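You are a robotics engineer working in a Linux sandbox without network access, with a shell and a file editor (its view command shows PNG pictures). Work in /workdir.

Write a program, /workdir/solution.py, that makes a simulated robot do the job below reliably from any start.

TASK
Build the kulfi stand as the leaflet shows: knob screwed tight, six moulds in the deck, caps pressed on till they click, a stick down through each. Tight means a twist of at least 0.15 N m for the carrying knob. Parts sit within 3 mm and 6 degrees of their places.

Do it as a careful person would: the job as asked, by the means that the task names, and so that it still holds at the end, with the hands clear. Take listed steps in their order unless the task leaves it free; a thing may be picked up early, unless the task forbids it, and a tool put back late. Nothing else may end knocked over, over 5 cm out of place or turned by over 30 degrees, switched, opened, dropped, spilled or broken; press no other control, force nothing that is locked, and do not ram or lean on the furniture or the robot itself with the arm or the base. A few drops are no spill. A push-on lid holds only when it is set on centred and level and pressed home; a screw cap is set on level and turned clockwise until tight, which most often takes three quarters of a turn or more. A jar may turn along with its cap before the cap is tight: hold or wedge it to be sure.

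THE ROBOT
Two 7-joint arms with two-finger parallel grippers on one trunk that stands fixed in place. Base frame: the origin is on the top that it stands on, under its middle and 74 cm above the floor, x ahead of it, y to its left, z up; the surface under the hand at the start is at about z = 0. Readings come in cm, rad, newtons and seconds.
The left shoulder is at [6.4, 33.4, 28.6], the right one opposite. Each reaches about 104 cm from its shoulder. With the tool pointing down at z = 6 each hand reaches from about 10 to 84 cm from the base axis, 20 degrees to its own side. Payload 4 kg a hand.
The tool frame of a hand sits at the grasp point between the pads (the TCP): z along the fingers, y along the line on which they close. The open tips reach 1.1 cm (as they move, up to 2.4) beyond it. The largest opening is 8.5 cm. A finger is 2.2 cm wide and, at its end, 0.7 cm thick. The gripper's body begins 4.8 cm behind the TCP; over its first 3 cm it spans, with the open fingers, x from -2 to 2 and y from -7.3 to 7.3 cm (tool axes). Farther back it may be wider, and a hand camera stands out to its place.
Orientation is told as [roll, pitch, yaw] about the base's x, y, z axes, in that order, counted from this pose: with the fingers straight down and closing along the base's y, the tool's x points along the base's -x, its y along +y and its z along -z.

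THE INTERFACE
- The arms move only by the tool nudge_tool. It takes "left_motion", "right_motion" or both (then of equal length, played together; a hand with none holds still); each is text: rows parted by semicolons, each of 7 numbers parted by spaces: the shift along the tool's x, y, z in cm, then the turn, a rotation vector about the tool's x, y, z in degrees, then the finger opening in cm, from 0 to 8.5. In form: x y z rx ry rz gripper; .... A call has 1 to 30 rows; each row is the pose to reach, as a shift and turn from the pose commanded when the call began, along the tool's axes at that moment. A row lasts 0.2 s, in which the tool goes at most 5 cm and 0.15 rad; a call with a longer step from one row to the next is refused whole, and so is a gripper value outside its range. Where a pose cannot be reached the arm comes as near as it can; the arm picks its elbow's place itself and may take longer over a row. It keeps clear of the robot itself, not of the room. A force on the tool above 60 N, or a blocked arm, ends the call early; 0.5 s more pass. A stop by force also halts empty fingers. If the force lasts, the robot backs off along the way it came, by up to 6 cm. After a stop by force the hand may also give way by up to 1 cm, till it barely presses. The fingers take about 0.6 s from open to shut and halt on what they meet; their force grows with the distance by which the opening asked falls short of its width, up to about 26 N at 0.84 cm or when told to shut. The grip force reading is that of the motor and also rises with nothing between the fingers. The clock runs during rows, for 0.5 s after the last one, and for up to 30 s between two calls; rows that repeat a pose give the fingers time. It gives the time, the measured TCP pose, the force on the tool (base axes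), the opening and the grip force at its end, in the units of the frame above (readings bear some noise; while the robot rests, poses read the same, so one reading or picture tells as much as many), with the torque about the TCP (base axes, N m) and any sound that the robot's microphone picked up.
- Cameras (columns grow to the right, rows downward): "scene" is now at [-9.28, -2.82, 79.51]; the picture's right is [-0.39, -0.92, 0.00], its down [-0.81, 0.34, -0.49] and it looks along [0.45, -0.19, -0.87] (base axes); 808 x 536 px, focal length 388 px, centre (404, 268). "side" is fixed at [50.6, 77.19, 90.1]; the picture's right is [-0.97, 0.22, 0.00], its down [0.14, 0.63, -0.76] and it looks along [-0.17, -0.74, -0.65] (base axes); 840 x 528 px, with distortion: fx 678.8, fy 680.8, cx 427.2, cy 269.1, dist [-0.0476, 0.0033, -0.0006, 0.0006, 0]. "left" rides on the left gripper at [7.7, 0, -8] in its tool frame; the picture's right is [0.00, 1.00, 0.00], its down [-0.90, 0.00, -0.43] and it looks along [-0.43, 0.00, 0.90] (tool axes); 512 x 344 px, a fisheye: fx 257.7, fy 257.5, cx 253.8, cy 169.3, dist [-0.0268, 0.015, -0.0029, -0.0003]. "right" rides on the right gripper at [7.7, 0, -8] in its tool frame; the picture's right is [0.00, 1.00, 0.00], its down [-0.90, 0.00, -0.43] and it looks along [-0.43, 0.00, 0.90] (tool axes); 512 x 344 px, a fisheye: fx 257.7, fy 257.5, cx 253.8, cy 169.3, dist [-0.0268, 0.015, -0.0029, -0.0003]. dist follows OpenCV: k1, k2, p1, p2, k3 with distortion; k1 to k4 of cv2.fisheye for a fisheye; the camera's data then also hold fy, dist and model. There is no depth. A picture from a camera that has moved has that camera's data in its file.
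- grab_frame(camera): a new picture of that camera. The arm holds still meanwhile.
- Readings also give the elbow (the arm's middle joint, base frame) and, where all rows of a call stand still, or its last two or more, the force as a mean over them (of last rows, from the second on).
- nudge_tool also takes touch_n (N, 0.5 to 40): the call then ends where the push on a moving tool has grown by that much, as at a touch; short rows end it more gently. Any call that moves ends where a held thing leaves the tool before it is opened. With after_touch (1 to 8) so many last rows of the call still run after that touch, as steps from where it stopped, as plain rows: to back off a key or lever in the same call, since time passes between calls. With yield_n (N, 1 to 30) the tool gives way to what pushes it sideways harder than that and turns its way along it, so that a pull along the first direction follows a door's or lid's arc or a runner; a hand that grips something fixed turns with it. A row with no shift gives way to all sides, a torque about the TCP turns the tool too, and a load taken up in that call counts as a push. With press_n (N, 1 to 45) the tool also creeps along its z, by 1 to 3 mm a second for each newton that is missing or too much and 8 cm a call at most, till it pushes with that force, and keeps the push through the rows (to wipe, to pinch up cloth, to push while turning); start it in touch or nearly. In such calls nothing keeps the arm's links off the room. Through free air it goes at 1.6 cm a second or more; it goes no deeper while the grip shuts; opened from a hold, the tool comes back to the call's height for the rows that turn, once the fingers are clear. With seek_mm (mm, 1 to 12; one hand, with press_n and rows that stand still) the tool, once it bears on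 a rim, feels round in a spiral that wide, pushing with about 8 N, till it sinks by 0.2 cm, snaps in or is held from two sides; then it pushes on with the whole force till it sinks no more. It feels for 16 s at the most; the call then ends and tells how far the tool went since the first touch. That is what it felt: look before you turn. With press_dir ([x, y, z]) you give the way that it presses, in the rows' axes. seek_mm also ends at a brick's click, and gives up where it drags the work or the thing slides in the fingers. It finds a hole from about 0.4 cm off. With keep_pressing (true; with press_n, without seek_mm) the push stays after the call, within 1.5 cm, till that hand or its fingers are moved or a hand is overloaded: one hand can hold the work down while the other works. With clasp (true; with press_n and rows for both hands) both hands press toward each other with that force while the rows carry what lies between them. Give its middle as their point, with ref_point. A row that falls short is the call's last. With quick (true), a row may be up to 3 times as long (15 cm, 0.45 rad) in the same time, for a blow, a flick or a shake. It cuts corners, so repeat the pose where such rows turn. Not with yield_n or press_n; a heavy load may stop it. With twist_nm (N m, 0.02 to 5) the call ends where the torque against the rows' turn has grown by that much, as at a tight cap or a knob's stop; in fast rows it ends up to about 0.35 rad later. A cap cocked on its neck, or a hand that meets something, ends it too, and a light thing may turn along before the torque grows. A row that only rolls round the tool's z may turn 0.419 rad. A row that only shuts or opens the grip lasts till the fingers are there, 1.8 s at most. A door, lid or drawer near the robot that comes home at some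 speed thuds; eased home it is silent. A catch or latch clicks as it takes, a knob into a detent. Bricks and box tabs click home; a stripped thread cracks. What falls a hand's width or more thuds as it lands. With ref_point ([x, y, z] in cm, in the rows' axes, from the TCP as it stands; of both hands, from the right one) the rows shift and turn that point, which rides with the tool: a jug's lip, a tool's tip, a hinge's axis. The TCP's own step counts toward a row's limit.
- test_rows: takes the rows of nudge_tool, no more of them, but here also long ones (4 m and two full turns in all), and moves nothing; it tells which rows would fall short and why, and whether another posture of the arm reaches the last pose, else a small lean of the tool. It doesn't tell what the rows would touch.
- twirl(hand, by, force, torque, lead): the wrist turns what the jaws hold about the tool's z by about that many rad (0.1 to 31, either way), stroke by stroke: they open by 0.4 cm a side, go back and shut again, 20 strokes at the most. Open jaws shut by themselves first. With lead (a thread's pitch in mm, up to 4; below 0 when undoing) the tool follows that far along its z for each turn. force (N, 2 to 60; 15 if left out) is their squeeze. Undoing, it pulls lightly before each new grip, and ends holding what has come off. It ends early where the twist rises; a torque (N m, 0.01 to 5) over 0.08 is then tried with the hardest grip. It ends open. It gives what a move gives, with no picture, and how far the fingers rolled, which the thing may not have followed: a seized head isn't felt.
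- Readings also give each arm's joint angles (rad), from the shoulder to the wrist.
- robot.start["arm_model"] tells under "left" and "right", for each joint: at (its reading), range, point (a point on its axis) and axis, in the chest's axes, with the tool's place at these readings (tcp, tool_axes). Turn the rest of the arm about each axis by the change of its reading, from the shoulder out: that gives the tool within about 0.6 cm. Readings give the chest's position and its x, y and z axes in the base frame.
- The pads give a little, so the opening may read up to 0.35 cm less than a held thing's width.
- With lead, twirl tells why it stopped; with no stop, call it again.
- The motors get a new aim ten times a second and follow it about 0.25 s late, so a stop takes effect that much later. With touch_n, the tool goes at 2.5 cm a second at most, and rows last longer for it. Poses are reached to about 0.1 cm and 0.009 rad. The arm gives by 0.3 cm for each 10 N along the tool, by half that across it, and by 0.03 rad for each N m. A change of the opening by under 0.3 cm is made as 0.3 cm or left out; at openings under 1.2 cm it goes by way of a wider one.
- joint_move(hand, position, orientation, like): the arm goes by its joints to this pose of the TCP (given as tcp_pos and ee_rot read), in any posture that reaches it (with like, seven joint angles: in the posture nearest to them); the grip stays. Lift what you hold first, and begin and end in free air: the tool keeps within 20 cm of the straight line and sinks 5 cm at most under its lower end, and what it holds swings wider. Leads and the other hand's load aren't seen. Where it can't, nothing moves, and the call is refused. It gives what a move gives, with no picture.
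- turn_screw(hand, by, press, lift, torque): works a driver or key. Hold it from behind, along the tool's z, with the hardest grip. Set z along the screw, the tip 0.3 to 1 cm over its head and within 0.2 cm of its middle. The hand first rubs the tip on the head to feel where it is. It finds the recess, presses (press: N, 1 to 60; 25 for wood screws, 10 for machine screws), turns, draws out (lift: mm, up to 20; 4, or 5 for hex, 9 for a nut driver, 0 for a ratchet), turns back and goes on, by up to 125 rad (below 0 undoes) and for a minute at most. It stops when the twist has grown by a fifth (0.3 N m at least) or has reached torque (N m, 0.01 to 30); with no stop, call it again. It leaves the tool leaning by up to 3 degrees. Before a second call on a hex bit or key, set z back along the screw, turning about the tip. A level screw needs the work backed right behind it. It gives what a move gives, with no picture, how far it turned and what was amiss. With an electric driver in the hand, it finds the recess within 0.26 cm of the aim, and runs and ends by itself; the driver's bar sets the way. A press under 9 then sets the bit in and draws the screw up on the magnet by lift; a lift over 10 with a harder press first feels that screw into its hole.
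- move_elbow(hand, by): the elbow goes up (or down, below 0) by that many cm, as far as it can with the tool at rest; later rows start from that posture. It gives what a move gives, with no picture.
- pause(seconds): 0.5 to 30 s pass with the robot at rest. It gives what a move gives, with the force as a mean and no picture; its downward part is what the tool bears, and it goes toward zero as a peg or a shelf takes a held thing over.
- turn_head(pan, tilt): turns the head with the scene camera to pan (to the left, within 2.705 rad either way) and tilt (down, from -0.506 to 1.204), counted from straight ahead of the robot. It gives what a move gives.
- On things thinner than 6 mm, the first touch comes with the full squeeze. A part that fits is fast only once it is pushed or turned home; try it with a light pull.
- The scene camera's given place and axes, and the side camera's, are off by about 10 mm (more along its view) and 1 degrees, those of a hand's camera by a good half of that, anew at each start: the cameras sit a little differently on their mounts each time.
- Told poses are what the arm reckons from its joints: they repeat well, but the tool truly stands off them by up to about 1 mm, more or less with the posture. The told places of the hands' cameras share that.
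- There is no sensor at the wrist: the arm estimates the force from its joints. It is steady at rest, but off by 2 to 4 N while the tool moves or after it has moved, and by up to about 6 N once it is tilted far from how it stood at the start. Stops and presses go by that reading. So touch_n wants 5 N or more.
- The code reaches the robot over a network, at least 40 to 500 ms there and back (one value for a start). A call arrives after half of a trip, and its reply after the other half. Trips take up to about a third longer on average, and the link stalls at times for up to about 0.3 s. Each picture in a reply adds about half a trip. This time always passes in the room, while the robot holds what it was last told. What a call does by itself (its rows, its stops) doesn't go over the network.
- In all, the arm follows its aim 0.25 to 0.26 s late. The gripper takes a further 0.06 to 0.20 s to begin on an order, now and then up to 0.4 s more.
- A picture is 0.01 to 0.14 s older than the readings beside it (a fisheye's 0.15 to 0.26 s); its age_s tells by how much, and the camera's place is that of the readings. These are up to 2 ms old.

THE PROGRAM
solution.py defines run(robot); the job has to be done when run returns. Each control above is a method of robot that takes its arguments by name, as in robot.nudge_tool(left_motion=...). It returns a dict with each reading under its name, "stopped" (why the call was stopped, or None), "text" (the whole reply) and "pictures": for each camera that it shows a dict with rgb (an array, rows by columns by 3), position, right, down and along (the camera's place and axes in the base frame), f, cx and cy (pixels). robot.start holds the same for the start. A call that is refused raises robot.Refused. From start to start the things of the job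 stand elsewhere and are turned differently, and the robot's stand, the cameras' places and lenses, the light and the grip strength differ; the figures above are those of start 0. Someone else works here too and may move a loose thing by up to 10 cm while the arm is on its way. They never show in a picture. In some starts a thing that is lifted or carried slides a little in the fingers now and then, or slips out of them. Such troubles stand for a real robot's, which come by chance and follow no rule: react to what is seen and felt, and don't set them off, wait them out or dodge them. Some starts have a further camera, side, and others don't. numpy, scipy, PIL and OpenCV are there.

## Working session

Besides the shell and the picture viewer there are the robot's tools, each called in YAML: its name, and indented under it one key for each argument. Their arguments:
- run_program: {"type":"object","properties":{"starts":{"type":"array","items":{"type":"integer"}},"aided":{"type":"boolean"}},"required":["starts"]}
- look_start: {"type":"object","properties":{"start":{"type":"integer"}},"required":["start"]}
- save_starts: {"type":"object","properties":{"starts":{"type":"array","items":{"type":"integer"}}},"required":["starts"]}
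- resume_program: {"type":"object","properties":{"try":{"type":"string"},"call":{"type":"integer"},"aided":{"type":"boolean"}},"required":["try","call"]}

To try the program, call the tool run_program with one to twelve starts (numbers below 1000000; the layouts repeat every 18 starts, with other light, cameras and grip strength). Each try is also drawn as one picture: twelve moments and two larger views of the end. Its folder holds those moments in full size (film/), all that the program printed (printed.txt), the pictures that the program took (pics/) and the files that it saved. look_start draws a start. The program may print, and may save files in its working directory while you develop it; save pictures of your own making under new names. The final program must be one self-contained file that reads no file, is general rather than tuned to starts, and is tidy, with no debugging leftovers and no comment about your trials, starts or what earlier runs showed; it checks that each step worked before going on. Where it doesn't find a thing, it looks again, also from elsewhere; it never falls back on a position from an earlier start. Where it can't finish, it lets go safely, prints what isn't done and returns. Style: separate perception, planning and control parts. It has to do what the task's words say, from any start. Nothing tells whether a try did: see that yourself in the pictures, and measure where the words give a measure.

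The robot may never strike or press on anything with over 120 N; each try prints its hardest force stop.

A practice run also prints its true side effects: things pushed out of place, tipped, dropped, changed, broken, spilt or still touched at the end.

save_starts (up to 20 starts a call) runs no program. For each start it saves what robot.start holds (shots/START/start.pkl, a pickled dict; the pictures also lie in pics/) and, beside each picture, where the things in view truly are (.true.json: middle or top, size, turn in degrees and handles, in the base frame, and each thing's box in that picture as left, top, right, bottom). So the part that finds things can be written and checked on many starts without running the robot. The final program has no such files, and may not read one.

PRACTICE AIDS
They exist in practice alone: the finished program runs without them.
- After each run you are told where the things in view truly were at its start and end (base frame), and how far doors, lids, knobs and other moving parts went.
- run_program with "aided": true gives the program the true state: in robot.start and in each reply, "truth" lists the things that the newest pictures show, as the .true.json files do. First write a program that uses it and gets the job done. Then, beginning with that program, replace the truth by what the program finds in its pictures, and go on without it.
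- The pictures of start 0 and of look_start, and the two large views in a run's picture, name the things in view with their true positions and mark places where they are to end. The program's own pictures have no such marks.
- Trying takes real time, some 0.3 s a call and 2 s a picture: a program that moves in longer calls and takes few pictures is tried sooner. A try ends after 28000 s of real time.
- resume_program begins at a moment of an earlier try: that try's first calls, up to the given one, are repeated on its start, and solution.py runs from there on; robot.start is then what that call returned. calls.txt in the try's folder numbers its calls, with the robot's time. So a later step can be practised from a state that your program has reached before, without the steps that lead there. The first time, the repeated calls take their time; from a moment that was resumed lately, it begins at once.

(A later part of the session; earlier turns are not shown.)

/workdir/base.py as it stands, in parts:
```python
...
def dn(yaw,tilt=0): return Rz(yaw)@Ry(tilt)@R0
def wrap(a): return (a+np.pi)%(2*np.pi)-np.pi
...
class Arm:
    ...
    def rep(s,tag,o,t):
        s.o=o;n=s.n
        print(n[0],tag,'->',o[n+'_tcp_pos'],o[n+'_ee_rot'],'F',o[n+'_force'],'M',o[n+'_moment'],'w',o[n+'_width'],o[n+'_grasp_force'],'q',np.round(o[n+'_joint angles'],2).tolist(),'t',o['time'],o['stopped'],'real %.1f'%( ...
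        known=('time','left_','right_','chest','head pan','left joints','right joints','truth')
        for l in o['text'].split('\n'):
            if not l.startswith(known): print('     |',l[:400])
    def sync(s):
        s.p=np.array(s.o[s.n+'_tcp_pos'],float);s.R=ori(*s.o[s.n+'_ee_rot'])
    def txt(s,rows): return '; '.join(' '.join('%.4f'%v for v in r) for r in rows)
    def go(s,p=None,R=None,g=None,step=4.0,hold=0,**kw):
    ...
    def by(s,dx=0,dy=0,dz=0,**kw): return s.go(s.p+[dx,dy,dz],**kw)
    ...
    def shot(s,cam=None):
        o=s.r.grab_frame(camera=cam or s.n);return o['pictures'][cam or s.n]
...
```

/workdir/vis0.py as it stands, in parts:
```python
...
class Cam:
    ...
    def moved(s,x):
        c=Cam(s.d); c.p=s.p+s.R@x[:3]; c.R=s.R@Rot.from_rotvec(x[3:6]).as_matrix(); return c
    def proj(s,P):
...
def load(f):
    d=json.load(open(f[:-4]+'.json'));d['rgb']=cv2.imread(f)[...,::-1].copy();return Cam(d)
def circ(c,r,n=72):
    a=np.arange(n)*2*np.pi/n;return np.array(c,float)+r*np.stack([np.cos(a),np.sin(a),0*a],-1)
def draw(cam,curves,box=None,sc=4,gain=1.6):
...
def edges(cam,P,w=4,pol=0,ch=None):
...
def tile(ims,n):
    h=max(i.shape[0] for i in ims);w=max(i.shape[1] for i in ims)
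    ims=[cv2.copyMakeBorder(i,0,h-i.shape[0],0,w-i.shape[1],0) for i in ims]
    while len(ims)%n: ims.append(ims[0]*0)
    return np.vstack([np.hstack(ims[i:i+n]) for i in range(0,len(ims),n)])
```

```bash
cd /workdir; cat runs/004_start0/printed.txt | cut -c1-700
```

```text
l jm [10 65 30] like [-1.45, 0.06, 0.0, 1.83, 0.0, 1.26, -0.12] -> [10.0, 65.0, 29.99] [0.002, -0.004, -1.573] F [-1.2, 0.0, 0.9] M [0.09, -0.3, 0.02] w 8.51 0.0 q [-1.31, 0.05, 0.15, 1.83, -0.01, 1.26, -0.1] t 8.0 None real 8.5
r jm [ 10 -65  30] like [-1.45, 0.06, 0.0, 1.83, -0.0, 1.26, -0.12] -> [10.03, -64.97, 30.01] [0.0, 0.002, 1.567] F [0.2, -0.1, -0.2] M [-0.09, -0.11, 0.07] w 8.51 0.1 q [-1.37, 0.05, 0.09, 1.83, -0.0, 1.26, -0.12] t 15.8 None real 9.0
r jm [48.6  7.3 20. ] like [0.76, 0.74, 0.0, 1.11, -0.0, 1.29, -2.7] -> [48.63, 7.32, 19.99] [0.005, 0.005, 1.201] F [-1.1, -0.4, 0.0] M [0.12, -0.32, -0.01] w 8.51 0.2 q [0.77, 0.75, 0.03, 1.1, -0.02, 1.3, -2.68] t 24.2 None real 8.7
r jm [48.6  7.3 20. ] like [0.76, 0.74, 0.0, 1.11, -0.0, 1.29, -1.6] -> [48.58, 7.34, 20.01] [0.003, -0.002, 2.295] F [0.1, 0.4, 1.0] M [0.19, -0.15, 0.05] w 8.51 0.0 q [0.75, 0.74, -0.0, 1.1, 0.0, 1.3, -1.6] t 28.4 None real 3.6
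r jm [48.6  7.3 20. ] like [0.76, 0.74, 0.0, 1.11, -0.0, 1.29, -0.5] -> [48.6, 7.29, 20.02] [0.003, 0.0, -2.889] F [1.3, -0.5, 0.6] M [0.02, 0.23, 0.13] w 8.51 0.0 q [0.74, 0.74, -0.03, 1.1, 0.02, 1.3, -0.52] t 32.6 None real 4.0
r jm [48.6  7.3 20. ] like [0.76, 0.74, 0.0, 1.11, -0.0, 1.29, 0.6] -> [48.58, 7.32, 19.99] [0.004, -0.002, -1.787] F [1.1, -1.3, -0.3] M [0.26, 0.19, -0.13] w 8.51 0.1 q [0.74, 0.74, -0.03, 1.11, 0.02, 1.29, 0.58] t 36.8 None real 3.7
r jm [48.6  7.3 20. ] like [0.76, 0.74, 0.0, 1.11, -0.0, 1.29, 1.7] -> [48.57, 7.28, 19.95] [0.002, -0.001, -0.686] F [0.0, -1.1, -0.8] M [0.27, -0.19, -0.03] w 8.51 0.0 q [0.74, 0.74, -0.04, 1.11, 0.03, 1.28, 1.68] t 40.9 None real 3.7
r go [48.6  7.3  8. ] g8.5  -> [48.6, 7.31, 8.05] [0.004, -0.001, -0.684] F [-0.4, 0.1, 0.3] M [-0.01, -0.1, -0.05] w 8.51 0.0 q [0.73, 0.87, -0.05, 1.27, 0.05, 1.0, 1.67] t 42.3 None real 1.4
r go [48.6  7.3  8. ] g8.5  -> [48.61, 7.24, 8.02] [0.004, -0.001, -0.686] F [0.0, 0.5, 0.2] M [0.0, 0.04, -0.02] w 8.51 0.2 q [0.73, 0.87, -0.05, 1.27, 0.05, 1.0, 1.67] t 43.8 None real 1.3
r go [48.6  7.3  8. ] g8.5  -> [48.6, 7.24, 8.01] [0.002, -0.001, -0.686] F [-0.1, 0.6, 0.2] M [-0.01, 0.03, -0.03] w 8.51 0.1 q [0.73, 0.87, -0.05, 1.27, 0.05, 1.0, 1.67] t 45.2 None real 1.2
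r go [48.65  7.3   8.  ] g8.5  -> [48.66, 7.34, 8.0] [0.002, -0.001, -0.686] F [0.2, 0.3, 0.1] M [0.08, -0.04, -0.04] w 8.51 0.1 q [0.73, 0.87, -0.05, 1.27, 0.05, 1.0, 1.67] t 46.2 None real 1.0
r go [48.7  7.3  8. ] g8.5  -> [48.73, 7.28, 8.02] [0.004, -0.001, -0.686] F [-0.3, 0.5, 0.9] M [0.03, -0.13, -0.02] w 8.51 0.1 q [0.73, 0.87, -0.05, 1.27, 0.05, 1.0, 1.67] t 47.1 None real 1.2
r go [48.75  7.3   8.  ] g8.5  -> [48.72, 7.28, 7.99] [0.002, -0.001, -0.686] F [-0.4, 0.2, 0.9] M [0.08, -0.14, -0.04] w 8.51 0.0 q [0.73, 0.87, -0.05, 1.27, 0.05, 1.0, 1.67] t 47.9 None real 0.8
r go [48.8  7.3  8. ] g8.5  -> [48.72, 7.28, 8.0] [0.002, -0.001, -0.686] F [-0.2, 0.4, 0.9] M [0.04, -0.08, -0.03] w 8.51 0.1 q [0.73, 0.87, -0.05, 1.27, 0.05, 1.0, 1.67] t 48.7 None real 0.8
r go [48.7  7.3  8. ] g8.5  -> [48.72, 7.28, 8.0] [0.002, -0.001, -0.686] F [-0.3, 0.5, 1.0] M [0.02, -0.13, -0.04] w 8.51 0.0 q [0.73, 0.87, -0.05, 1.27, 0.05, 1.0, 1.67] t 49.5 None real 0.8
r go [48.6  7.3  8. ] g8.5  -> [48.62, 7.34, 8.0] [0.002, -0.001, -0.686] F [-0.7, 0.3, 1.3] M [0.16, -0.14, -0.05] w 8.51 0.2 q [0.73, 0.87, -0.05, 1.27, 0.05, 1.0, 1.67] t 50.4 None real 0.8
r go [48.6  7.3 22. ] g8.5  -> [48.56, 7.29, 21.99] [0.004, -0.001, -0.686] F [0.1, -0.3, 0.4] M [0.08, -0.02, -0.09] w 8.51 0.1 q [0.74, 0.73, -0.05, 1.08, 0.03, 1.34, 1.68] t 51.8 None real 1.4
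r jm [ 37.8 -23.   16. ] like [0.3, 0.27, 0.0, 2.09, -0.0, 0.79, -1.95] -> [37.81, -22.98, 16.02] [-0.006, -0.003, 1.505] F [1.4, -0.7, 0.6] M [0.08, 0.07, -0.1] w 8.51 0.1 q [0.32, 0.26, 0.03, 2.09, -0.01, 0.78, -1.92] t 63.0 None real 10.0
r jm [ 37.8 -23.   16. ] like [0.3, 0.27, 0.0, 2.09, -0.0, 0.79, -0.35] -> [37.81, -22.99, 15.97] [0.005, 0.002, 3.103] F [-1.2, 0.3, 0.9] M [-0.02, -0.26, -0.18] w 8.51 0.1 q [0.27, 0.27, -0.04, 2.09, 0.02, 0.78, -0.37] t 68.6 None real 5.6
r jm [ 37.8 -23.   16. ] like [0.3, 0.27, 0.0, 2.09, -0.0, 0.79, 1.15] -> [37.78, -23.0, 15.97] [-0.002, 0.0, -1.681] F [-0.4, 0.2, 1.2] M [-0.05, -0.07, -0.12] w 8.51 0.0 q [0.28, 0.27, -0.03, 2.09, 0.01, 0.78, 1.15] t 73.9 None real 4.6
r go [ 37.8 -23.   22. ] g8.5  -> [37.8, -22.96, 22.01] [0.0, 0.001, -1.681] F [-0.2, -1.4, -1.0] M [0.16, -0.09, 0.01] w 8.51 0.1 q [0.27, 0.17, -0.03, 1.98, 0.0, 1.0, 1.15] t 75.1 None real 0.9
r jm [ 25 -26  20] like [0.35, -0.11, 0.0, 2.34, -0.0, 0.9, 0.3] -> [24.99, -26.03, 19.99] [-0.002, 0.005, -2.487] F [0.3, 0.2, -0.4] M [0.02, -0.06, 0.02] w 8.51 0.0 q [0.3, -0.11, -0.04, 2.35, -0.01, 0.9, 0.32] t 78.4 None real 2.5
test [15.2, -24.1, 2] {'stopped': None, 'text': 'right hand would fall short: row 3, 4, 5, 6 (row 3: joint 4 at its end (1 is at the shoulder); short by 3.3 cm and 0.017 rad; no clear posture reaches the last pose from here; it does with the tool turned by [-0.524, 0.0, 0.0] rad about the base axes)', 'right hand would fall short': 'row 3, 4, 5, 6 (row 3: joint 4 at its end (1 is at the shoulder); short by 3.3 cm and 0.017 rad; no clear posture reaches the last pose from here; it does with the tool turned by [-0.524, 0.0, 0.0] rad about the base axes)', 'pictures': {}}
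test [15.2, -24.1, 2] {'stopped': None, 'text': 'every row is in reach', 'every row is in reach': '', 'pictures': {}}
r jm [ 15.2 -24.1  12. ] like [0.77, 0.32, 0.0, 2.39, 0.0, 0.88, 0.0] -> [15.18, -24.1, 12.03] [0.002, -0.452, -2.374] F [1.2, 1.9, 1.8] M [-0.17, 0.01, 0.02] w 8.51 0.1 q [0.74, 0.32, -0.03, 2.39, 0.01, 0.88, -0.01] t 80.5 None real 1.3
r go [ 15.2 -24.1   4. ] g8.5  -> [15.19, -24.07, 3.98] [0.0, -0.455, -2.373] F [1.0, 1.9, 2.4] M [-0.08, -0.08, -0.03] w 8.51 0.0 q [0.75, 0.61, -0.02, 2.46, 0.03, 0.53, -0.03] t 81.8 None real 1.1
r go [ 15.2 -24.1  20. ] g8.5  -> [15.21, -24.15, 20.01] [0.002, -0.443, -2.375] F [-0.8, 1.1, 0.9] M [-0.22, -0.22, 0.09] w 8.51 0.1 q [0.71, 0.1, -0.05, 2.27, 0.01, 1.22, -0.0] t 83.4 None real 1.1
r jm [ 32 -43  20] like [-0.37, 0.08, 0.0, 2.17, -0.0, 0.9, 2.21] -> [32.02, -43.07, 19.97] [0.0, 0.0, -1.3] F [-0.3, -0.3, 0.6] M [0.05, -0.01, -0.02] w 8.51 0.1 q [-0.29, 0.08, 0.09, 2.17, -0.01, 0.9, 2.23] t 90.6 None real 5.0
r go [ 32. -43.   4.] g8.5  -> [31.96, -42.95, 3.96] [-0.002, 0.002, -1.298] F [-0.1, 0.5, 0.9] M [-0.18, -0.23, -0.02] w 8.51 0.1 q [-0.38, 0.5, -0.0, 2.4, 0.01, 0.25, 2.21] t 92.0 None real 2.0
r go [ 32. -43.  20.] g8.5  -> [31.98, -42.98, 20.07] [0.002, -0.002, -1.298] F [-0.8, -0.1, 0.4] M [0.16, -0.22, 0.03] w 8.51 0.1 q [-0.4, 0.08, -0.04, 2.17, 0.0, 0.9, 2.21] t 93.6 None real 1.2
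r jm [ 30 -40  20] like [-0.84, 0.16, 0.0, 2.24, -0.51, 1.05, -0.77] -> [29.98, -39.96, 19.96] [-0.003, -0.497, 1.206] F [-2.4, -2.7, 0.6] M [0.14, -0.39, -0.11] w 8.51 0.0 q [-0.8, 0.15, 0.06, 2.24, -0.52, 1.06, -0.76] t 103.0 None real 7.0
r go [ 31. -38.   8.] g8.5  -> [30.98, -37.93, 7.98] [0.003, -0.503, 1.199] F [-1.4, -3.0, 0.4] M [0.56, -0.36, -0.05] w 8.51 0.0 q [-0.83, 0.5, -0.08, 2.41, -0.81, 0.6, -0.42] t 104.4 None real 1.9
r go [ 31. -38.  25.] g8.5  -> [30.93, -37.96, 24.98] [-0.002, -0.496, 1.197] F [-1.4, -3.2, -0.7] M [0.23, -0.3, -0.02] w 8.51 0.1 q [-0.74, 0.04, 0.03, 2.16, -0.49, 1.19, -0.93] t 106.2 None real 1.6
r jm [  7.6 -13.6  20. ] like [1.49, -0.13, 0.0, 2.36, -0.0, 0.91, 0.01] -> [7.62, -13.58, 20.0] [-0.003, -0.002, -1.639] F [-0.3, 0.0, -0.3] M [0.1, -0.1, -0.08] w 8.51 0.0 q [1.46, -0.12, -0.01, 2.36, -0.01, 0.91, 0.03] t 112.8 None real 5.6
test [7.6, -13.6, 7.5] {'stopped': None, 'text': 'right hand would fall short: row 3, 4 (row 3: joint 4 at its end (1 is at the shoulder); short by 0.8 cm and 0.0 rad; no clear posture reaches the last pose from here; it does with the tool turned by [-0.192, -0.175, 0.0] rad about the base axes)', 'right hand would fall short': 'row 3, 4 (row 3: joint 4 at its end (1 is at the shoulder); short by 0.8 cm and 0.0 rad; no clear posture reaches the last pose from here; it does with the tool turned by [-0.192, -0.175, 0.0] rad about the base axes)', 'pictures': {}}
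test [9.5, 3.3, 7.5] {'stopped': None, 'text': 'every row is in reach', 'every row is in reach': '', 'pictures': {}}
test [9.5, 3.3, 7.5] {'stopped': None, 'text': 'every row is in reach', 'every row is in reach': '', 'pictures': {}}
test [3.5, 8.1, 7.5] {'stopped': None, 'text': "right hand would fall short: row 5, 6, 7, 8, 9, 10, 11 (row 5: the arm would meet the robot's body; short by 1.3 cm and 0.07 rad; another posture of the arm reaches the last pose)", 'right hand would fall short': "row 5, 6, 7, 8, 9, 10, 11 (row 5: the arm would meet the robot's body; short by 1.3 cm and 0.07 rad; another posture of the arm reaches the last pose)", 'pictures': {}}
```

```bash
cd /workdir; ls runs/004_start0/pics/*.png; cat > m1.py <<'E'
from vis0 import *
import glob
np.set_printoptions(suppress=True,linewidth=200)
fs=sorted(glob.glob('runs/004_start0/pics/*right.png'))[1:]
cs=[load(f) for f in fs]
def model(x):
    c=np.array([x[6],x[7],x[13]])
    out=[circ(c,x[14],120)]
    for k in range(6):
        a=x[8]+k*np.pi/3; out.append(circ(c+x[9]*np.array([np.cos(a),np.sin(a),0]),x[10],40))
    out.append(circ([*c[:2],x[15]],x[11],30));out.append(circ([*c[:2],x[15]],x[12],30))
    return out
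x=np.array([0,0,0,0,0,0,48.6,7.3,0,6.6,1.95,1.1,.45,.2,9.2,2.2])
for w in (10,8,4,2,2):
    E=[[edges(c.moved(x),P,w if i<7 else min(w,3),pol=(1 if i==0 else -1) if i<7 else 0,ch=(-1,0,1) if i<7 else None) for i,P in enumerate(model(x))] for c in cs[:6]]
    def res(x):
        m=model(x);r=[x[:3]/.6*.2,x[3:6]/.01*.2,[(x[13]-.2)*100]]
        for c,e in zip(cs,E):
            cc=c.moved(x)
            for i,(P,(uv,n,g)) in enumerate(zip(m,e)):
                if i<7 or w<4: r.append(np.sum((cc.proj(P)-uv)*n,1)*(g>2))
        return np.concatenate(r)
    s=least_squares(res,x,loss='cauchy',f_scale=w/6);x=s.x;print(np.round(x,4),np.median(abs(s.fun)))
print(np.sqrt(np.diag(np.linalg.inv(s.jac.T@s.jac)))*.3)
np.save('cal_r0.npy',x[:6])
X=x[:6]
def rev(c,prof): return [circ([c[0],c[1],z],r,max(16,int(r*14))) for r,z in prof]
base=[(9.2,0),(9.2,.4),(1.1,5.4),(.4,8.8),(.4,5.4),(1.1,.4)]
ims=[draw(c.moved(X),rev((37.8,-23),base),box=(170,40,350,260),sc=3) for c in cs[6:9]]
cv2.imwrite('v/a.png',tile(ims,3))
cv2.imwrite('v/b.png',tile([draw(c,[],box=(0,0,512,344),sc=1.5) for c in cs[9:]],2))
E
python3 m1.py
```

```text
runs/004_start0/pics/000_left.png
runs/004_start0/pics/000_right.png
runs/004_start0/pics/000_scene.png
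runs/004_start0/pics/000_side.png
runs/004_start0/pics/005_scene.png
runs/004_start0/pics/008_right.png
runs/004_start0/pics/010_right.png
runs/004_start0/pics/013_right.png
runs/004_start0/pics/015_right.png
runs/004_start0/pics/018_right.png
runs/004_start0/pics/022_right.png
runs/004_start0/pics/034_right.png
runs/004_start0/pics/037_right.png
runs/004_start0/pics/040_right.png
runs/004_start0/pics/047_right.png
runs/004_start0/pics/049_right.png
runs/004_start0/pics/054_right.png
runs/004_start0/pics/059_right.png
runs/004_start0/pics/063_right.png
[-0.3584 -0.3536  0.3352  0.0078 -0.0001 -0.0094 48.647   7.252  -0.0203  6.5765  1.8569  6.2856 10.3048  0.2002  9.2088  2.2   ] 0.44767448337400717
[  -0.1357   -0.4092    0.3519    0.0063   -0.0125    0.0185   48.6455    7.253    -0.0509    6.5711    1.9216  931.874  -210.4215    0.2001    9.2151    2.2   ] 0.353926101359831
[   -0.1486    -0.4124     0.3558     0.0062    -0.0116     0.016     48.6458     7.2532    -0.0481     6.5717     1.9215 -7877.4216  -831.2202     0.2001     9.2129     2.2   ] 0.3424668160223275
[     -0.2456      -0.42         0.3398       0.0058      -0.0064       0.005       48.6442       7.2535      -0.036        6.5785       1.9247   15933.0665 -128462.0657       0.2          9.2196
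       2.2   ] 0.27327967999573827
[      -0.299        -0.4298        0.3369        0.0055       -0.0038       -0.0001       48.6419        7.2549       -0.0304        6.5799        1.9252 -2904704.4119  -398385.2787        0.2
        9.2192        2.2   ] 0.26586270251074706Traceback (most recent call last):
  File "/workdir/m1.py", line 24, in <module>
    print(np.sqrt(np.diag(np.linalg.inv(s.jac.T@s.jac)))*.3)
                          ~~~~~~~~~~~~~^^^^^^^^^^^^^^^
    ainv = _umath_linalg.inv(a, signature=signature)
    raise LinAlgError("Singular matrix")
numpy.linalg.LinAlgError: Singular matrix
```

View /workdir/v/a.png

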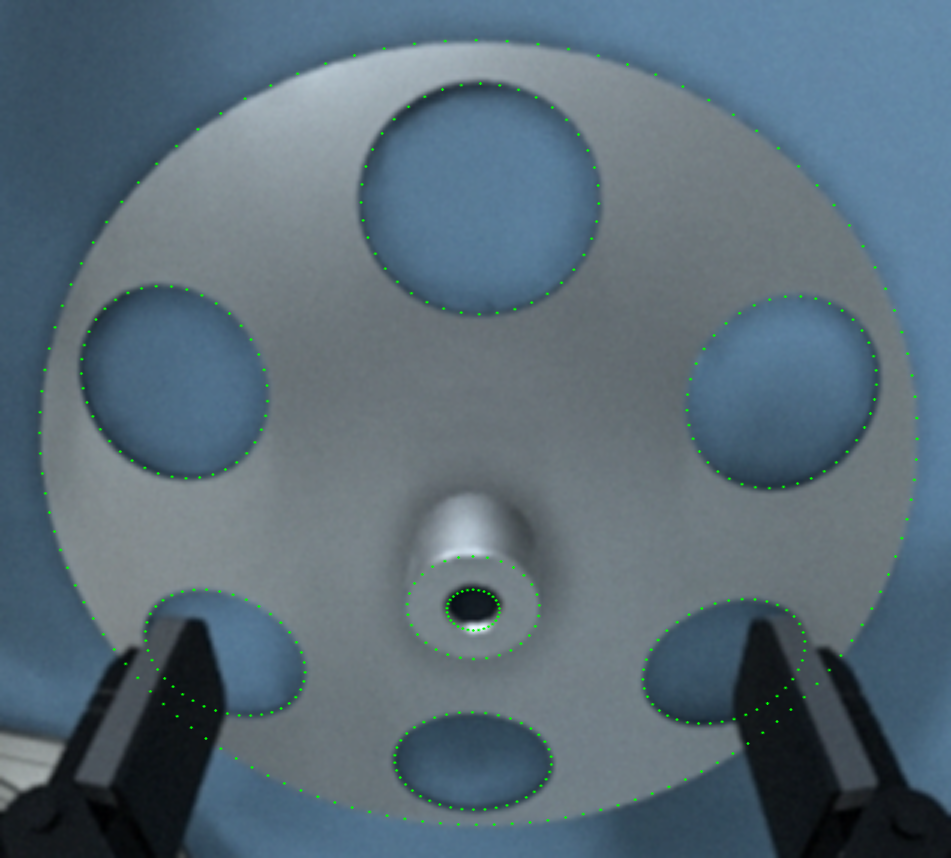

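View /workdir/v/b.png

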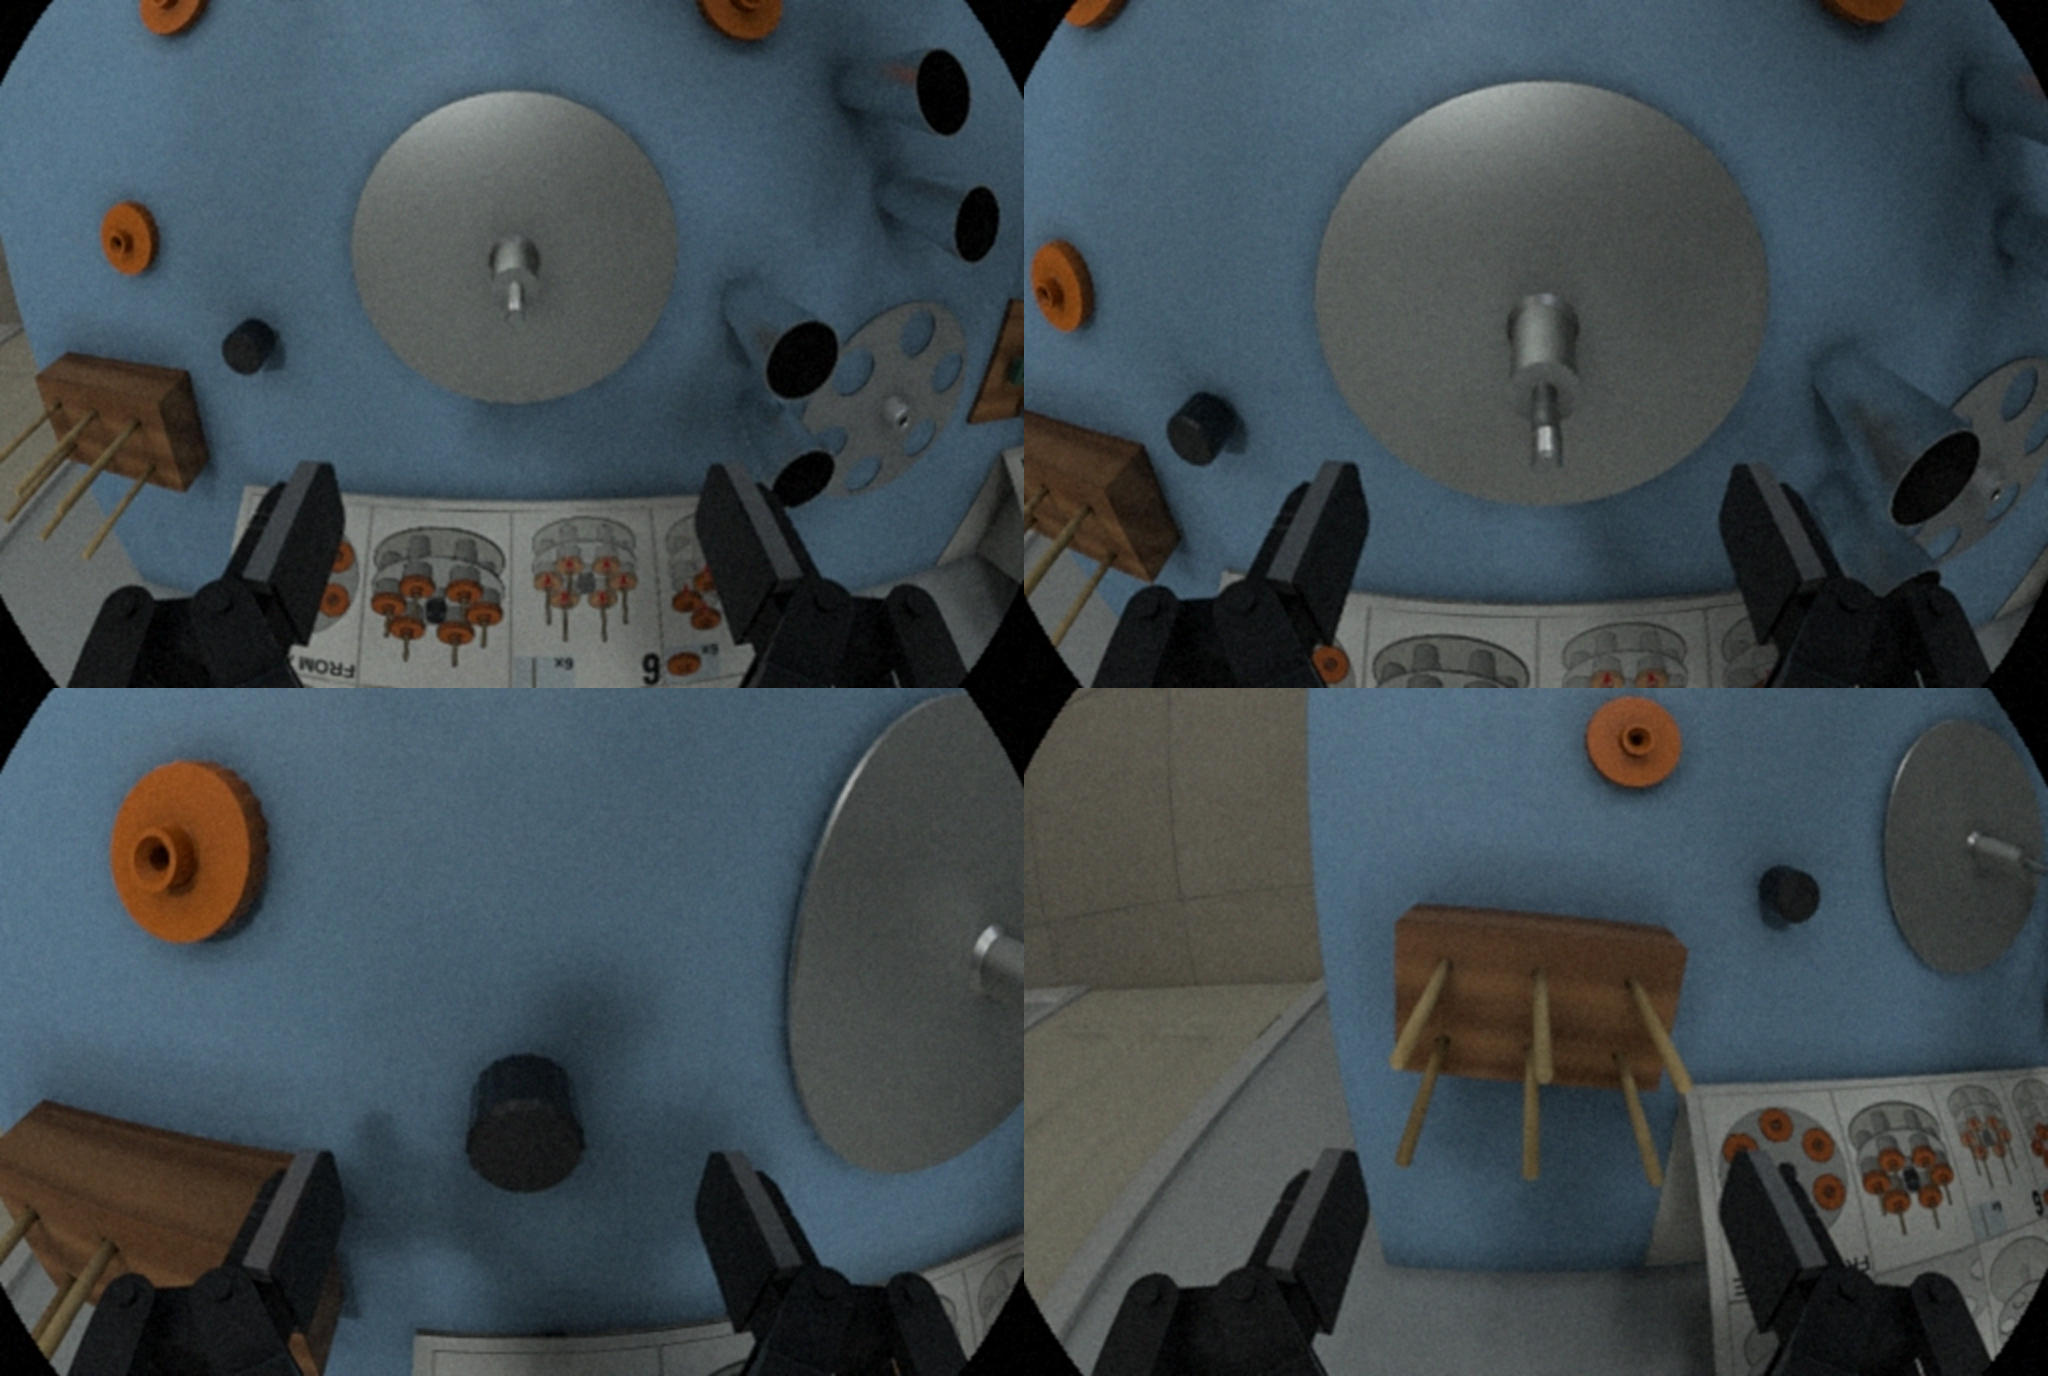

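```bash
cd /workdir; sed -i 's/\[(x\[13\]-.2)\*100\]\]/[(x[13]-.2)*100,x[11]-1.1,x[12]-.45,x[15]-2.2]]/' m1.py; rm v/a.png v/b.png; python3 m1.py
```

```text
[-0.3584 -0.3536  0.3352  0.0078 -0.0001 -0.0094 48.647   7.252  -0.0203  6.5765  1.8569  1.1     0.45    0.2002  9.2088  2.2   ] 0.4471812022368021
[-0.1357 -0.4092  0.3519  0.0063 -0.0125  0.0185 48.6455  7.253  -0.0509  6.5712  1.9216  1.1     0.45    0.2001  9.2151  2.2   ] 0.3530702874063106
[-0.1486 -0.4124  0.3558  0.0062 -0.0116  0.016  48.6458  7.2532 -0.0481  6.5717  1.9215  1.1     0.45    0.2001  9.2129  2.2   ] 0.3418024741127149
[-0.2571 -0.4188  0.3277  0.0059 -0.0059  0.0045 48.6406  7.2519 -0.0353  6.5818  1.9262  1.1561  0.4509  0.2     9.2239  2.075 ] 0.33306186643744473
[-0.3083 -0.4276  0.3269  0.0055 -0.0033 -0.001  48.6388  7.2532 -0.0294  6.5824  1.9264  1.1573  0.4526  0.2     9.223   2.0705] 0.3250761975394376
[0.11153904 0.0111673  0.01742931 0.00039753 0.00601951 0.01277647 0.00203555 0.00202816 0.01413357 0.00526885 0.00218064 0.00441086 0.00350437 0.00300089 0.00703495 0.01233594]
```

View /workdir/v/a.png

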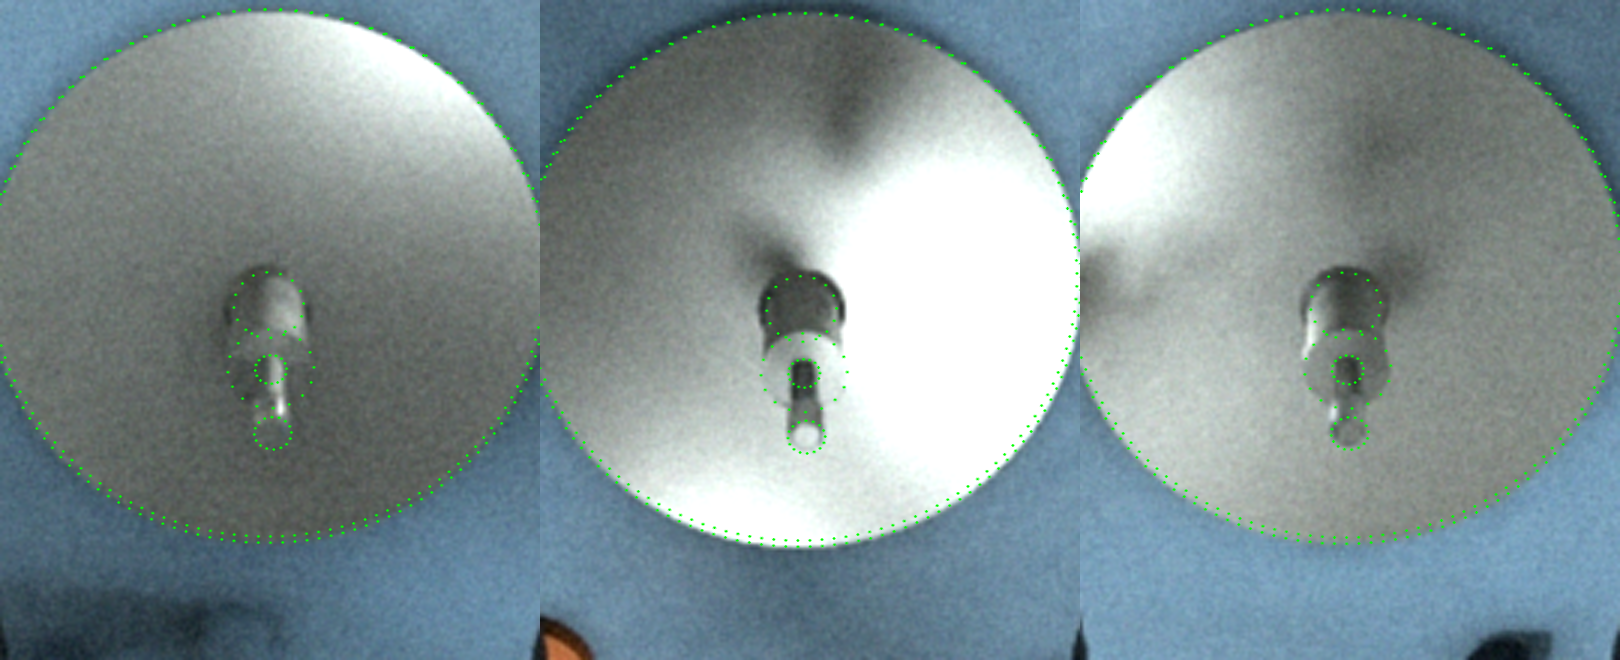

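View /workdir/v/b.png

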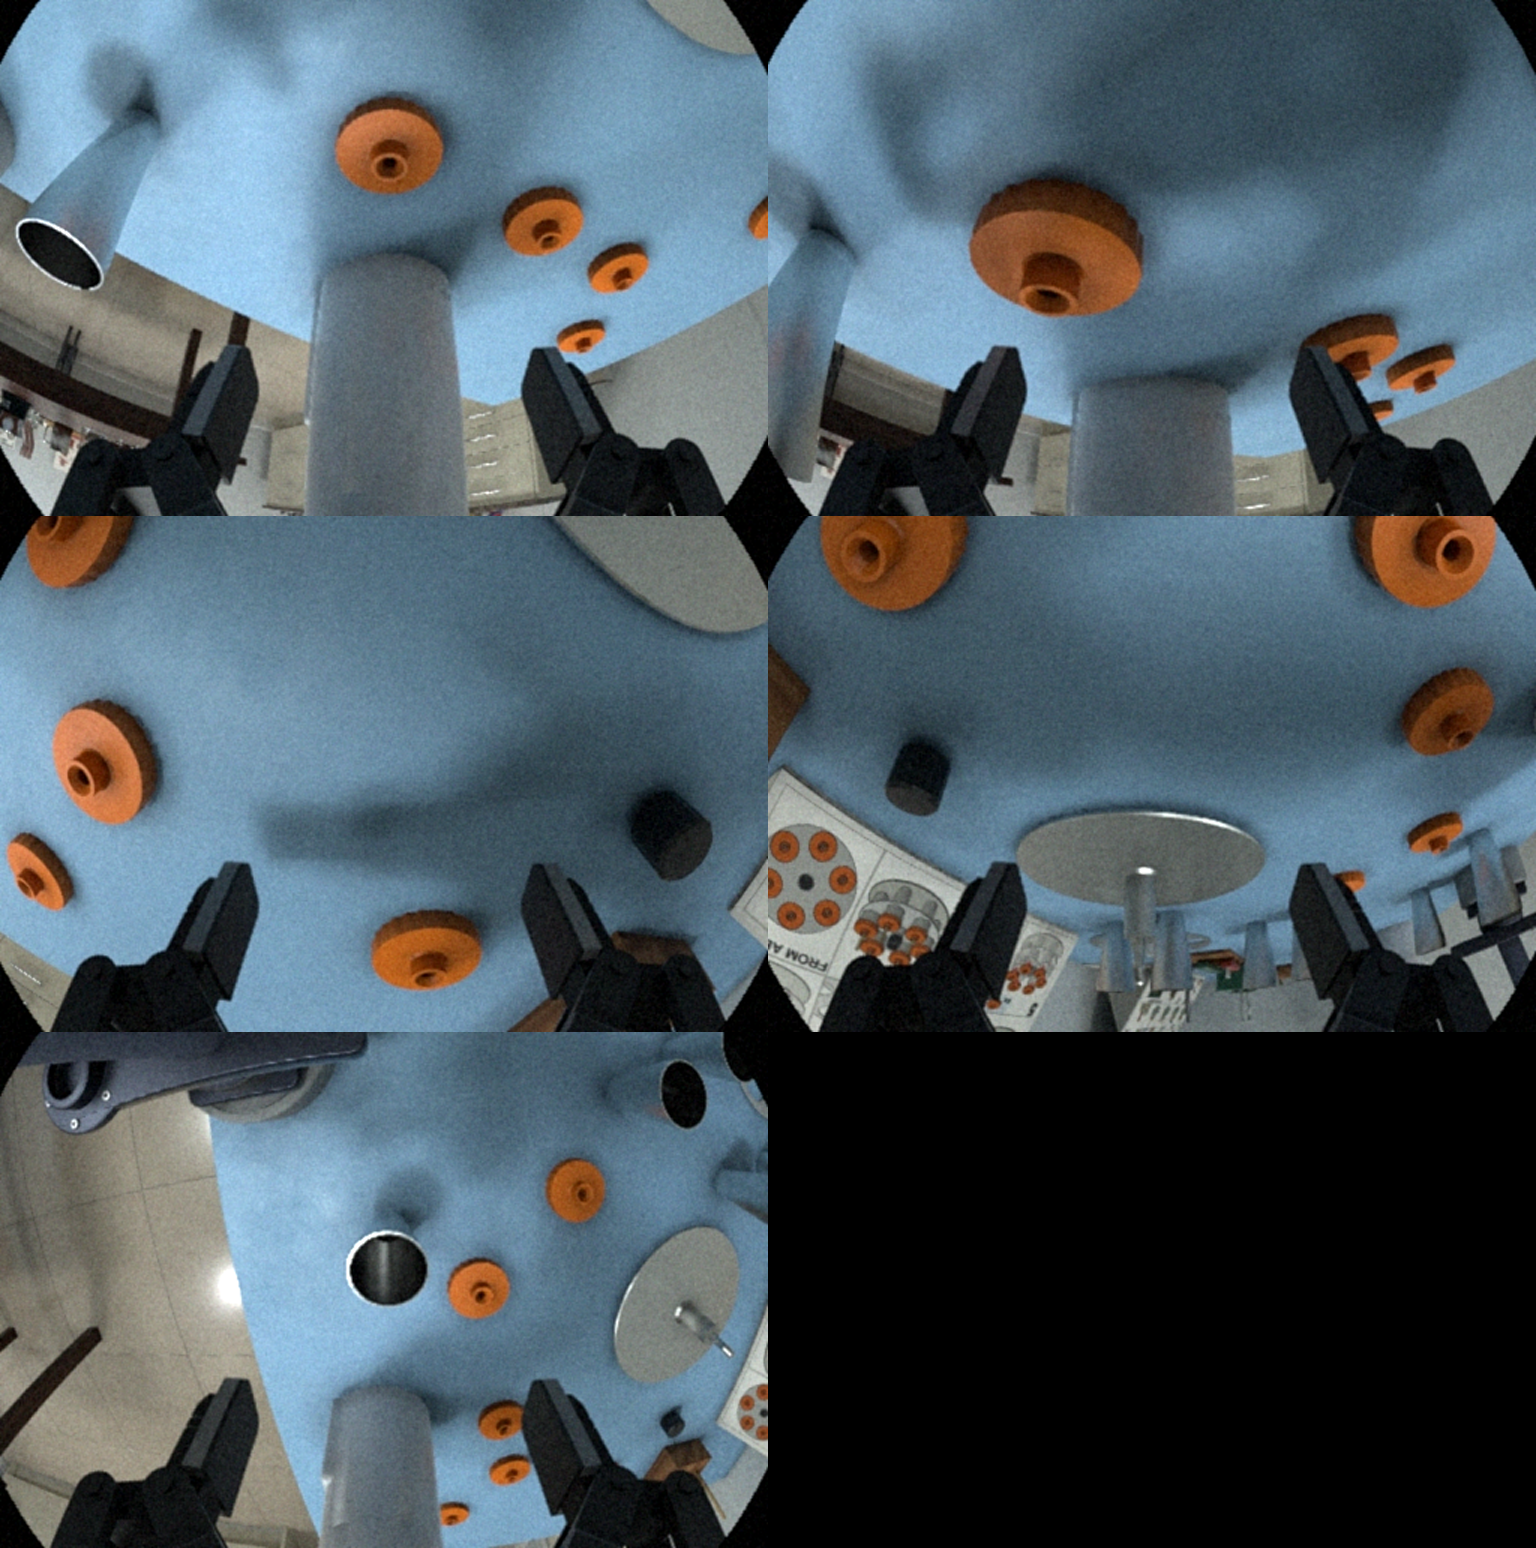

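```bash
cd /workdir; cat >> base.py <<'E'
    def fly(s,p,yaw,tilt=0,g=None):
        S=np.array([6,-33. if s.n=='right' else 33]);g=s.g if g is None else g
        def cyl(p,R):
            d=p[:2]-S;az=np.arctan2(d[1],d[0]);y=np.arctan2(-R[0,1],R[1,1]);t=np.arcsin(R[2,0])
            return np.array([az,np.hypot(*d),p[2],wrap(y-az+np.pi),t])
        p=np.array(p,float);a=cyl(s.p,s.R);b=cyl(p,dn(yaw,tilt))
        def pose(c): return np.array([*(S+c[1]*np.array([np.cos(c[0]),np.sin(c[0])])),c[2]]),dn(c[3]+c[0]-np.pi,c[4])
        d=b-a;n=int(np.ceil(max(np.hypot(np.hypot(d[0]*max(a[1],b[1]),d[1]),d[2])/4,np.hypot(d[3]+d[0],d[4])/.14,abs(d[0])/.14,.1)))
        P=[pose(a+d*k/n) for k in range(1,n+1)]
        for i in range(0,n,20):
            rows=[[*(s.R.T@(q-s.p)),*np.degrees(Rot.from_matrix(s.R.T@R).as_rotvec()),g] for q,R in P[i:i+20]]
            t=time.time();o=s.r.nudge_tool(**{s.n+'_motion':s.txt(rows)});s.p,s.R=P[i:i+20][-1];s.g=g
            s.rep('fly %s'%np.round(s.p,2),o,t)
            if np.linalg.norm(o[s.n+'_tcp_pos']-s.p)>.5: s.sync();print('SHORT')
        return o
    def fine(s,p,tol=.04):
        for i in range(4):
            e=np.array(p)-s.o[s.n+'_tcp_pos']
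            if np.hypot(*e[:2])<tol: break
            s.go(s.p+e)
    def call(s,name,**kw):
        t=time.time();o=getattr(s.r,name)(**kw);s.rep(name+str(kw),o,t);s.sync();return o
def tr(o,*names):
    for t in o.get('truth',[]):
        if any(n in t['name'] for n in names): print('     T',{k:v for k,v in t.items() if k not in('box','size')})
E
cat base.py > solution.py; cat >> solution.py <<'E'
def run(robot):
    L=Arm(robot,'left');A=Arm(robot,'right')
    L.fly([30,40,30],1.0)
    A.fly([48.64,7.25,20],-1.57,g=4);A.shot()
    A.go([48.64,7.25,2.9]);A.fine([48.64,7.25,2.9]);A.shot()
    A.go(g=0,hold=1);A.shot()
    A.go([48.64,7.25,16],hold=3);A.shot()
    A.fly([37.8,-23,12.5],-1.57);A.fine([37.8,-23,12.5]);A.shot();tr(A.o,'deck')
    A.go([37.8,-23,7.5],touch_n=6);A.shot();tr(A.o,'deck','base')
    A.call('pause',seconds=.5)
    A.go(g=4);A.by(dz=10);A.shot();tr(A.o,'deck','base')
    A.fly([42.8,-39.5,16],0.0+.3,g=5);A.shot();tr(A.o,'knob')
    A.go([42.8,-39.5,3.1]);A.fine([42.8,-39.5,3.1]);A.go(g=0,hold=1);A.shot()
    A.by(dz=13);A.shot()
    A.fly([37.8,-23,12.5],-0.6);A.fine([37.8,-23,12.5]);A.shot();tr(A.o,'knob')
    A.go([37.8,-23,10],touch_n=6);A.shot();tr(A.o,'deck','base','knob')
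E
```

```text
(no output)
```

run_program:
  starts: [0]
  aided: true

```text
start 0: the program ran to its end; ended at 57 s after 38 calls; force stops 0; side effects: kulfi knob is still touched; picture: runs/005_start0/film.png
truly, at the start (base frame, cm): kulfi stand base middle [37.8, -23.0, 4.4], turned -90.0 degrees; six-hole deck middle [48.6, 7.3, 1.1], turned -91.0 degrees; kulfi mould middle [7.6, -13.6, 4.3], turned -83.0 degrees; bamboo stick middle [47.2, -48.8, 7.4], turned 85.0 degrees; kulfi mould middle [47.4, -6.7, 4.3], turned -73.0 degrees; bamboo stick middle [46.8, -53.3, 7.4], turned 85.0 degrees; kulfi mould middle [9.5, 3.3, 4.3], turned 13.0 degrees; bamboo stick middle [46.4, -57.8, 7.4], turned 85.0 degrees; kulfi mould middle [32.0, 1.2, 4.3], turned -90.0 degrees; bamboo stick middle [51.2, -49.2, 7.4], turned 85.0 degrees; kulfi mould middle [39.9, -9.3, 4.3], turned 159.0 degrees; bamboo stick middle [50.8, -53.6, 7.4], turned 85.0 degrees; kulfi mould middle [25.9, -3.1, 4.3], turned -86.0 degrees; bamboo stick middle [50.4, -58.1, 7.4], turned 85.0 degrees; carrying knob middle [42.8, -39.5, 1.4], turned -77.0 degrees; mould cap middle [15.2, -24.1, 1.0], turned 163.0 degrees
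truly, at the end (base frame, cm): kulfi stand base middle [37.8, -23.0, 4.4], turned -90.0 degrees; six-hole deck middle [37.8, -23.0, 6.5], turned -91.0 degrees; kulfi mould middle [7.6, -13.6, 4.3], turned -83.0 degrees; bamboo stick middle [47.2, -48.8, 7.4], turned 85.0 degrees; kulfi mould middle [47.4, -6.7, 4.3], turned -73.0 degrees; bamboo stick middle [46.8, -53.3, 7.4], turned 85.0 degrees; kulfi mould middle [9.5, 3.3, 4.3], turned 13.0 degrees; bamboo stick middle [46.4, -57.8, 7.4], turned 85.0 degrees; kulfi mould middle [32.0, 1.2, 4.3], turned -90.0 degrees; bamboo stick middle [51.2, -49.2, 7.4], turned 85.0 degrees; kulfi mould middle [39.9, -9.3, 4.3], turned 159.0 degrees; bamboo stick middle [50.8, -53.6, 7.4], turned 85.0 degrees; kulfi mould middle [25.9, -3.1, 4.3], turned -86.0 degrees; bamboo stick middle [50.4, -58.1, 7.4], turned 85.0 degrees; carrying knob middle [37.8, -23.0, 9.8], turned -129.0 degrees; mould cap middle [15.2, -24.1, 1.0], turned 163.0 degrees
y [ 42.8 -39.5  16. ] -> [42.79, -39.49, 15.94] [0.002, -0.004, 0.291] F [-0.1, 0.2, 0.3] M [0.02, -0.11, -0.13] w 5.06 0.0 q [0.23, 0.37, 0.54, 1.99, -0.25, 0.85, -2.41] t 40.2 None real 2.4
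     T {'name': 'carrying knob', 'centre': [42.8, -39.5, 1.4], 'yaw': -77.0, 'tilt': 0, 'foot_top_z': [0.0, 2.8]}
r go [ 42.8 -39.5   3.1] g5  -> [42.68, -39.53, 3.01] [0.0, -0.002, 0.295] F [0.3, 0.5, 1.4] M [0.04, 0.01, -0.06] w 5.06 0.1 q [0.06, 0.64, 0.33, 2.11, -0.46, 0.46, -2.22] t 42.0 None real 1.1
r go [ 42.92 -39.47   3.19] g5  -> [42.82, -39.48, 3.15] [0.0, -0.004, 0.295] F [0.2, 0.7, 0.8] M [0.09, 0.03, -0.03] w 5.06 0.0 q [0.06, 0.64, 0.34, 2.11, -0.46, 0.46, -2.22] t 42.8 None real 0.6
r go [ 42.92 -39.47   3.19] g0  -> [42.85, -39.4, 3.08] [0.002, 0.0, 0.295] F [-0.2, -1.0, -0.4] M [0.22, -0.04, -0.03] w 3.01 26.0 q [0.07, 0.64, 0.34, 2.11, -0.46, 0.47, -2.22] t 44.0 None real 1.8
r go [ 42.92 -39.47  16.19] g0  -> [42.84, -39.49, 16.13] [0.002, 0.0, 0.295] F [0.1, -0.1, -1.4] M [-0.02, -0.06, -0.08] w 3.01 25.7 q [0.24, 0.37, 0.54, 1.98, -0.25, 0.86, -2.4] t 45.8 None real 1.9
r fly [ 41.26 -30.47  14.3 ] -> [41.21, -30.45, 14.32] [-0.002, 0.002, 3.056] F [-0.5, -1.7, 0.5] M [0.37, -0.14, -0.02] w 3.01 25.6 q [-0.07, 0.34, -0.17, 2.05, 0.08, 0.75, -0.24] t 50.6 None real 5.1
r fly [ 37.8 -23.   12.5] -> [37.8, -23.04, 12.46] [0.005, 0.002, -0.604] F [0.3, 0.1, 0.6] M [-0.08, -0.2, -0.08] w 3.01 25.7 q [-0.35, 0.49, -0.87, 2.12, 0.55, 0.76, 1.67] t 55.0 None real 7.1
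     T {'name': 'carrying knob', 'centre': [37.8, -23.0, 10.8], 'yaw': -129.0, 'tilt': 0, 'foot_top_z': [9.4, 12.2]}
r go [ 37.8 -23.   10. ] g0 {'touch_n': 6} -> [37.81, -22.98, 11.43] [0.005, 0.002, -0.608] F [-0.5, -0.5, 1.2] M [0.01, -0.25, -0.02] w 3.01 25.7 q [-0.33, 0.51, -0.84, 2.14, 0.58, 0.73, 1.64] t 56.7 stopped in row 1 (right hand): the force on the tool changed by as much as was asked; the commanded pose now lies on the row's line, as far along as the tool got real 2.5
     | stopped in row 1 (right hand): the force on the tool changed by as much as was asked; the commanded pose now lies on the row's line, as far along as the tool got
     T {'name': 'kulfi stand base', 'centre': [37.8, -23.0, 4.4], 'yaw': -90.0, 'tilt': 0, 'foot_top_z': [0.0, 8.8]}
     T {'name': 'six-hole deck', 'centre': [37.8, -23.0, 6.5], 'yaw': -91.0, 'tilt': 0, 'foot_top_z': [5.4, 7.6]}
     T {'name': 'carrying knob', 'centre': [37.8, -23.0, 9.8], 'yaw': -129.0, 'tilt': 0, 'foot_top_z': [8.4, 11.2]}
```

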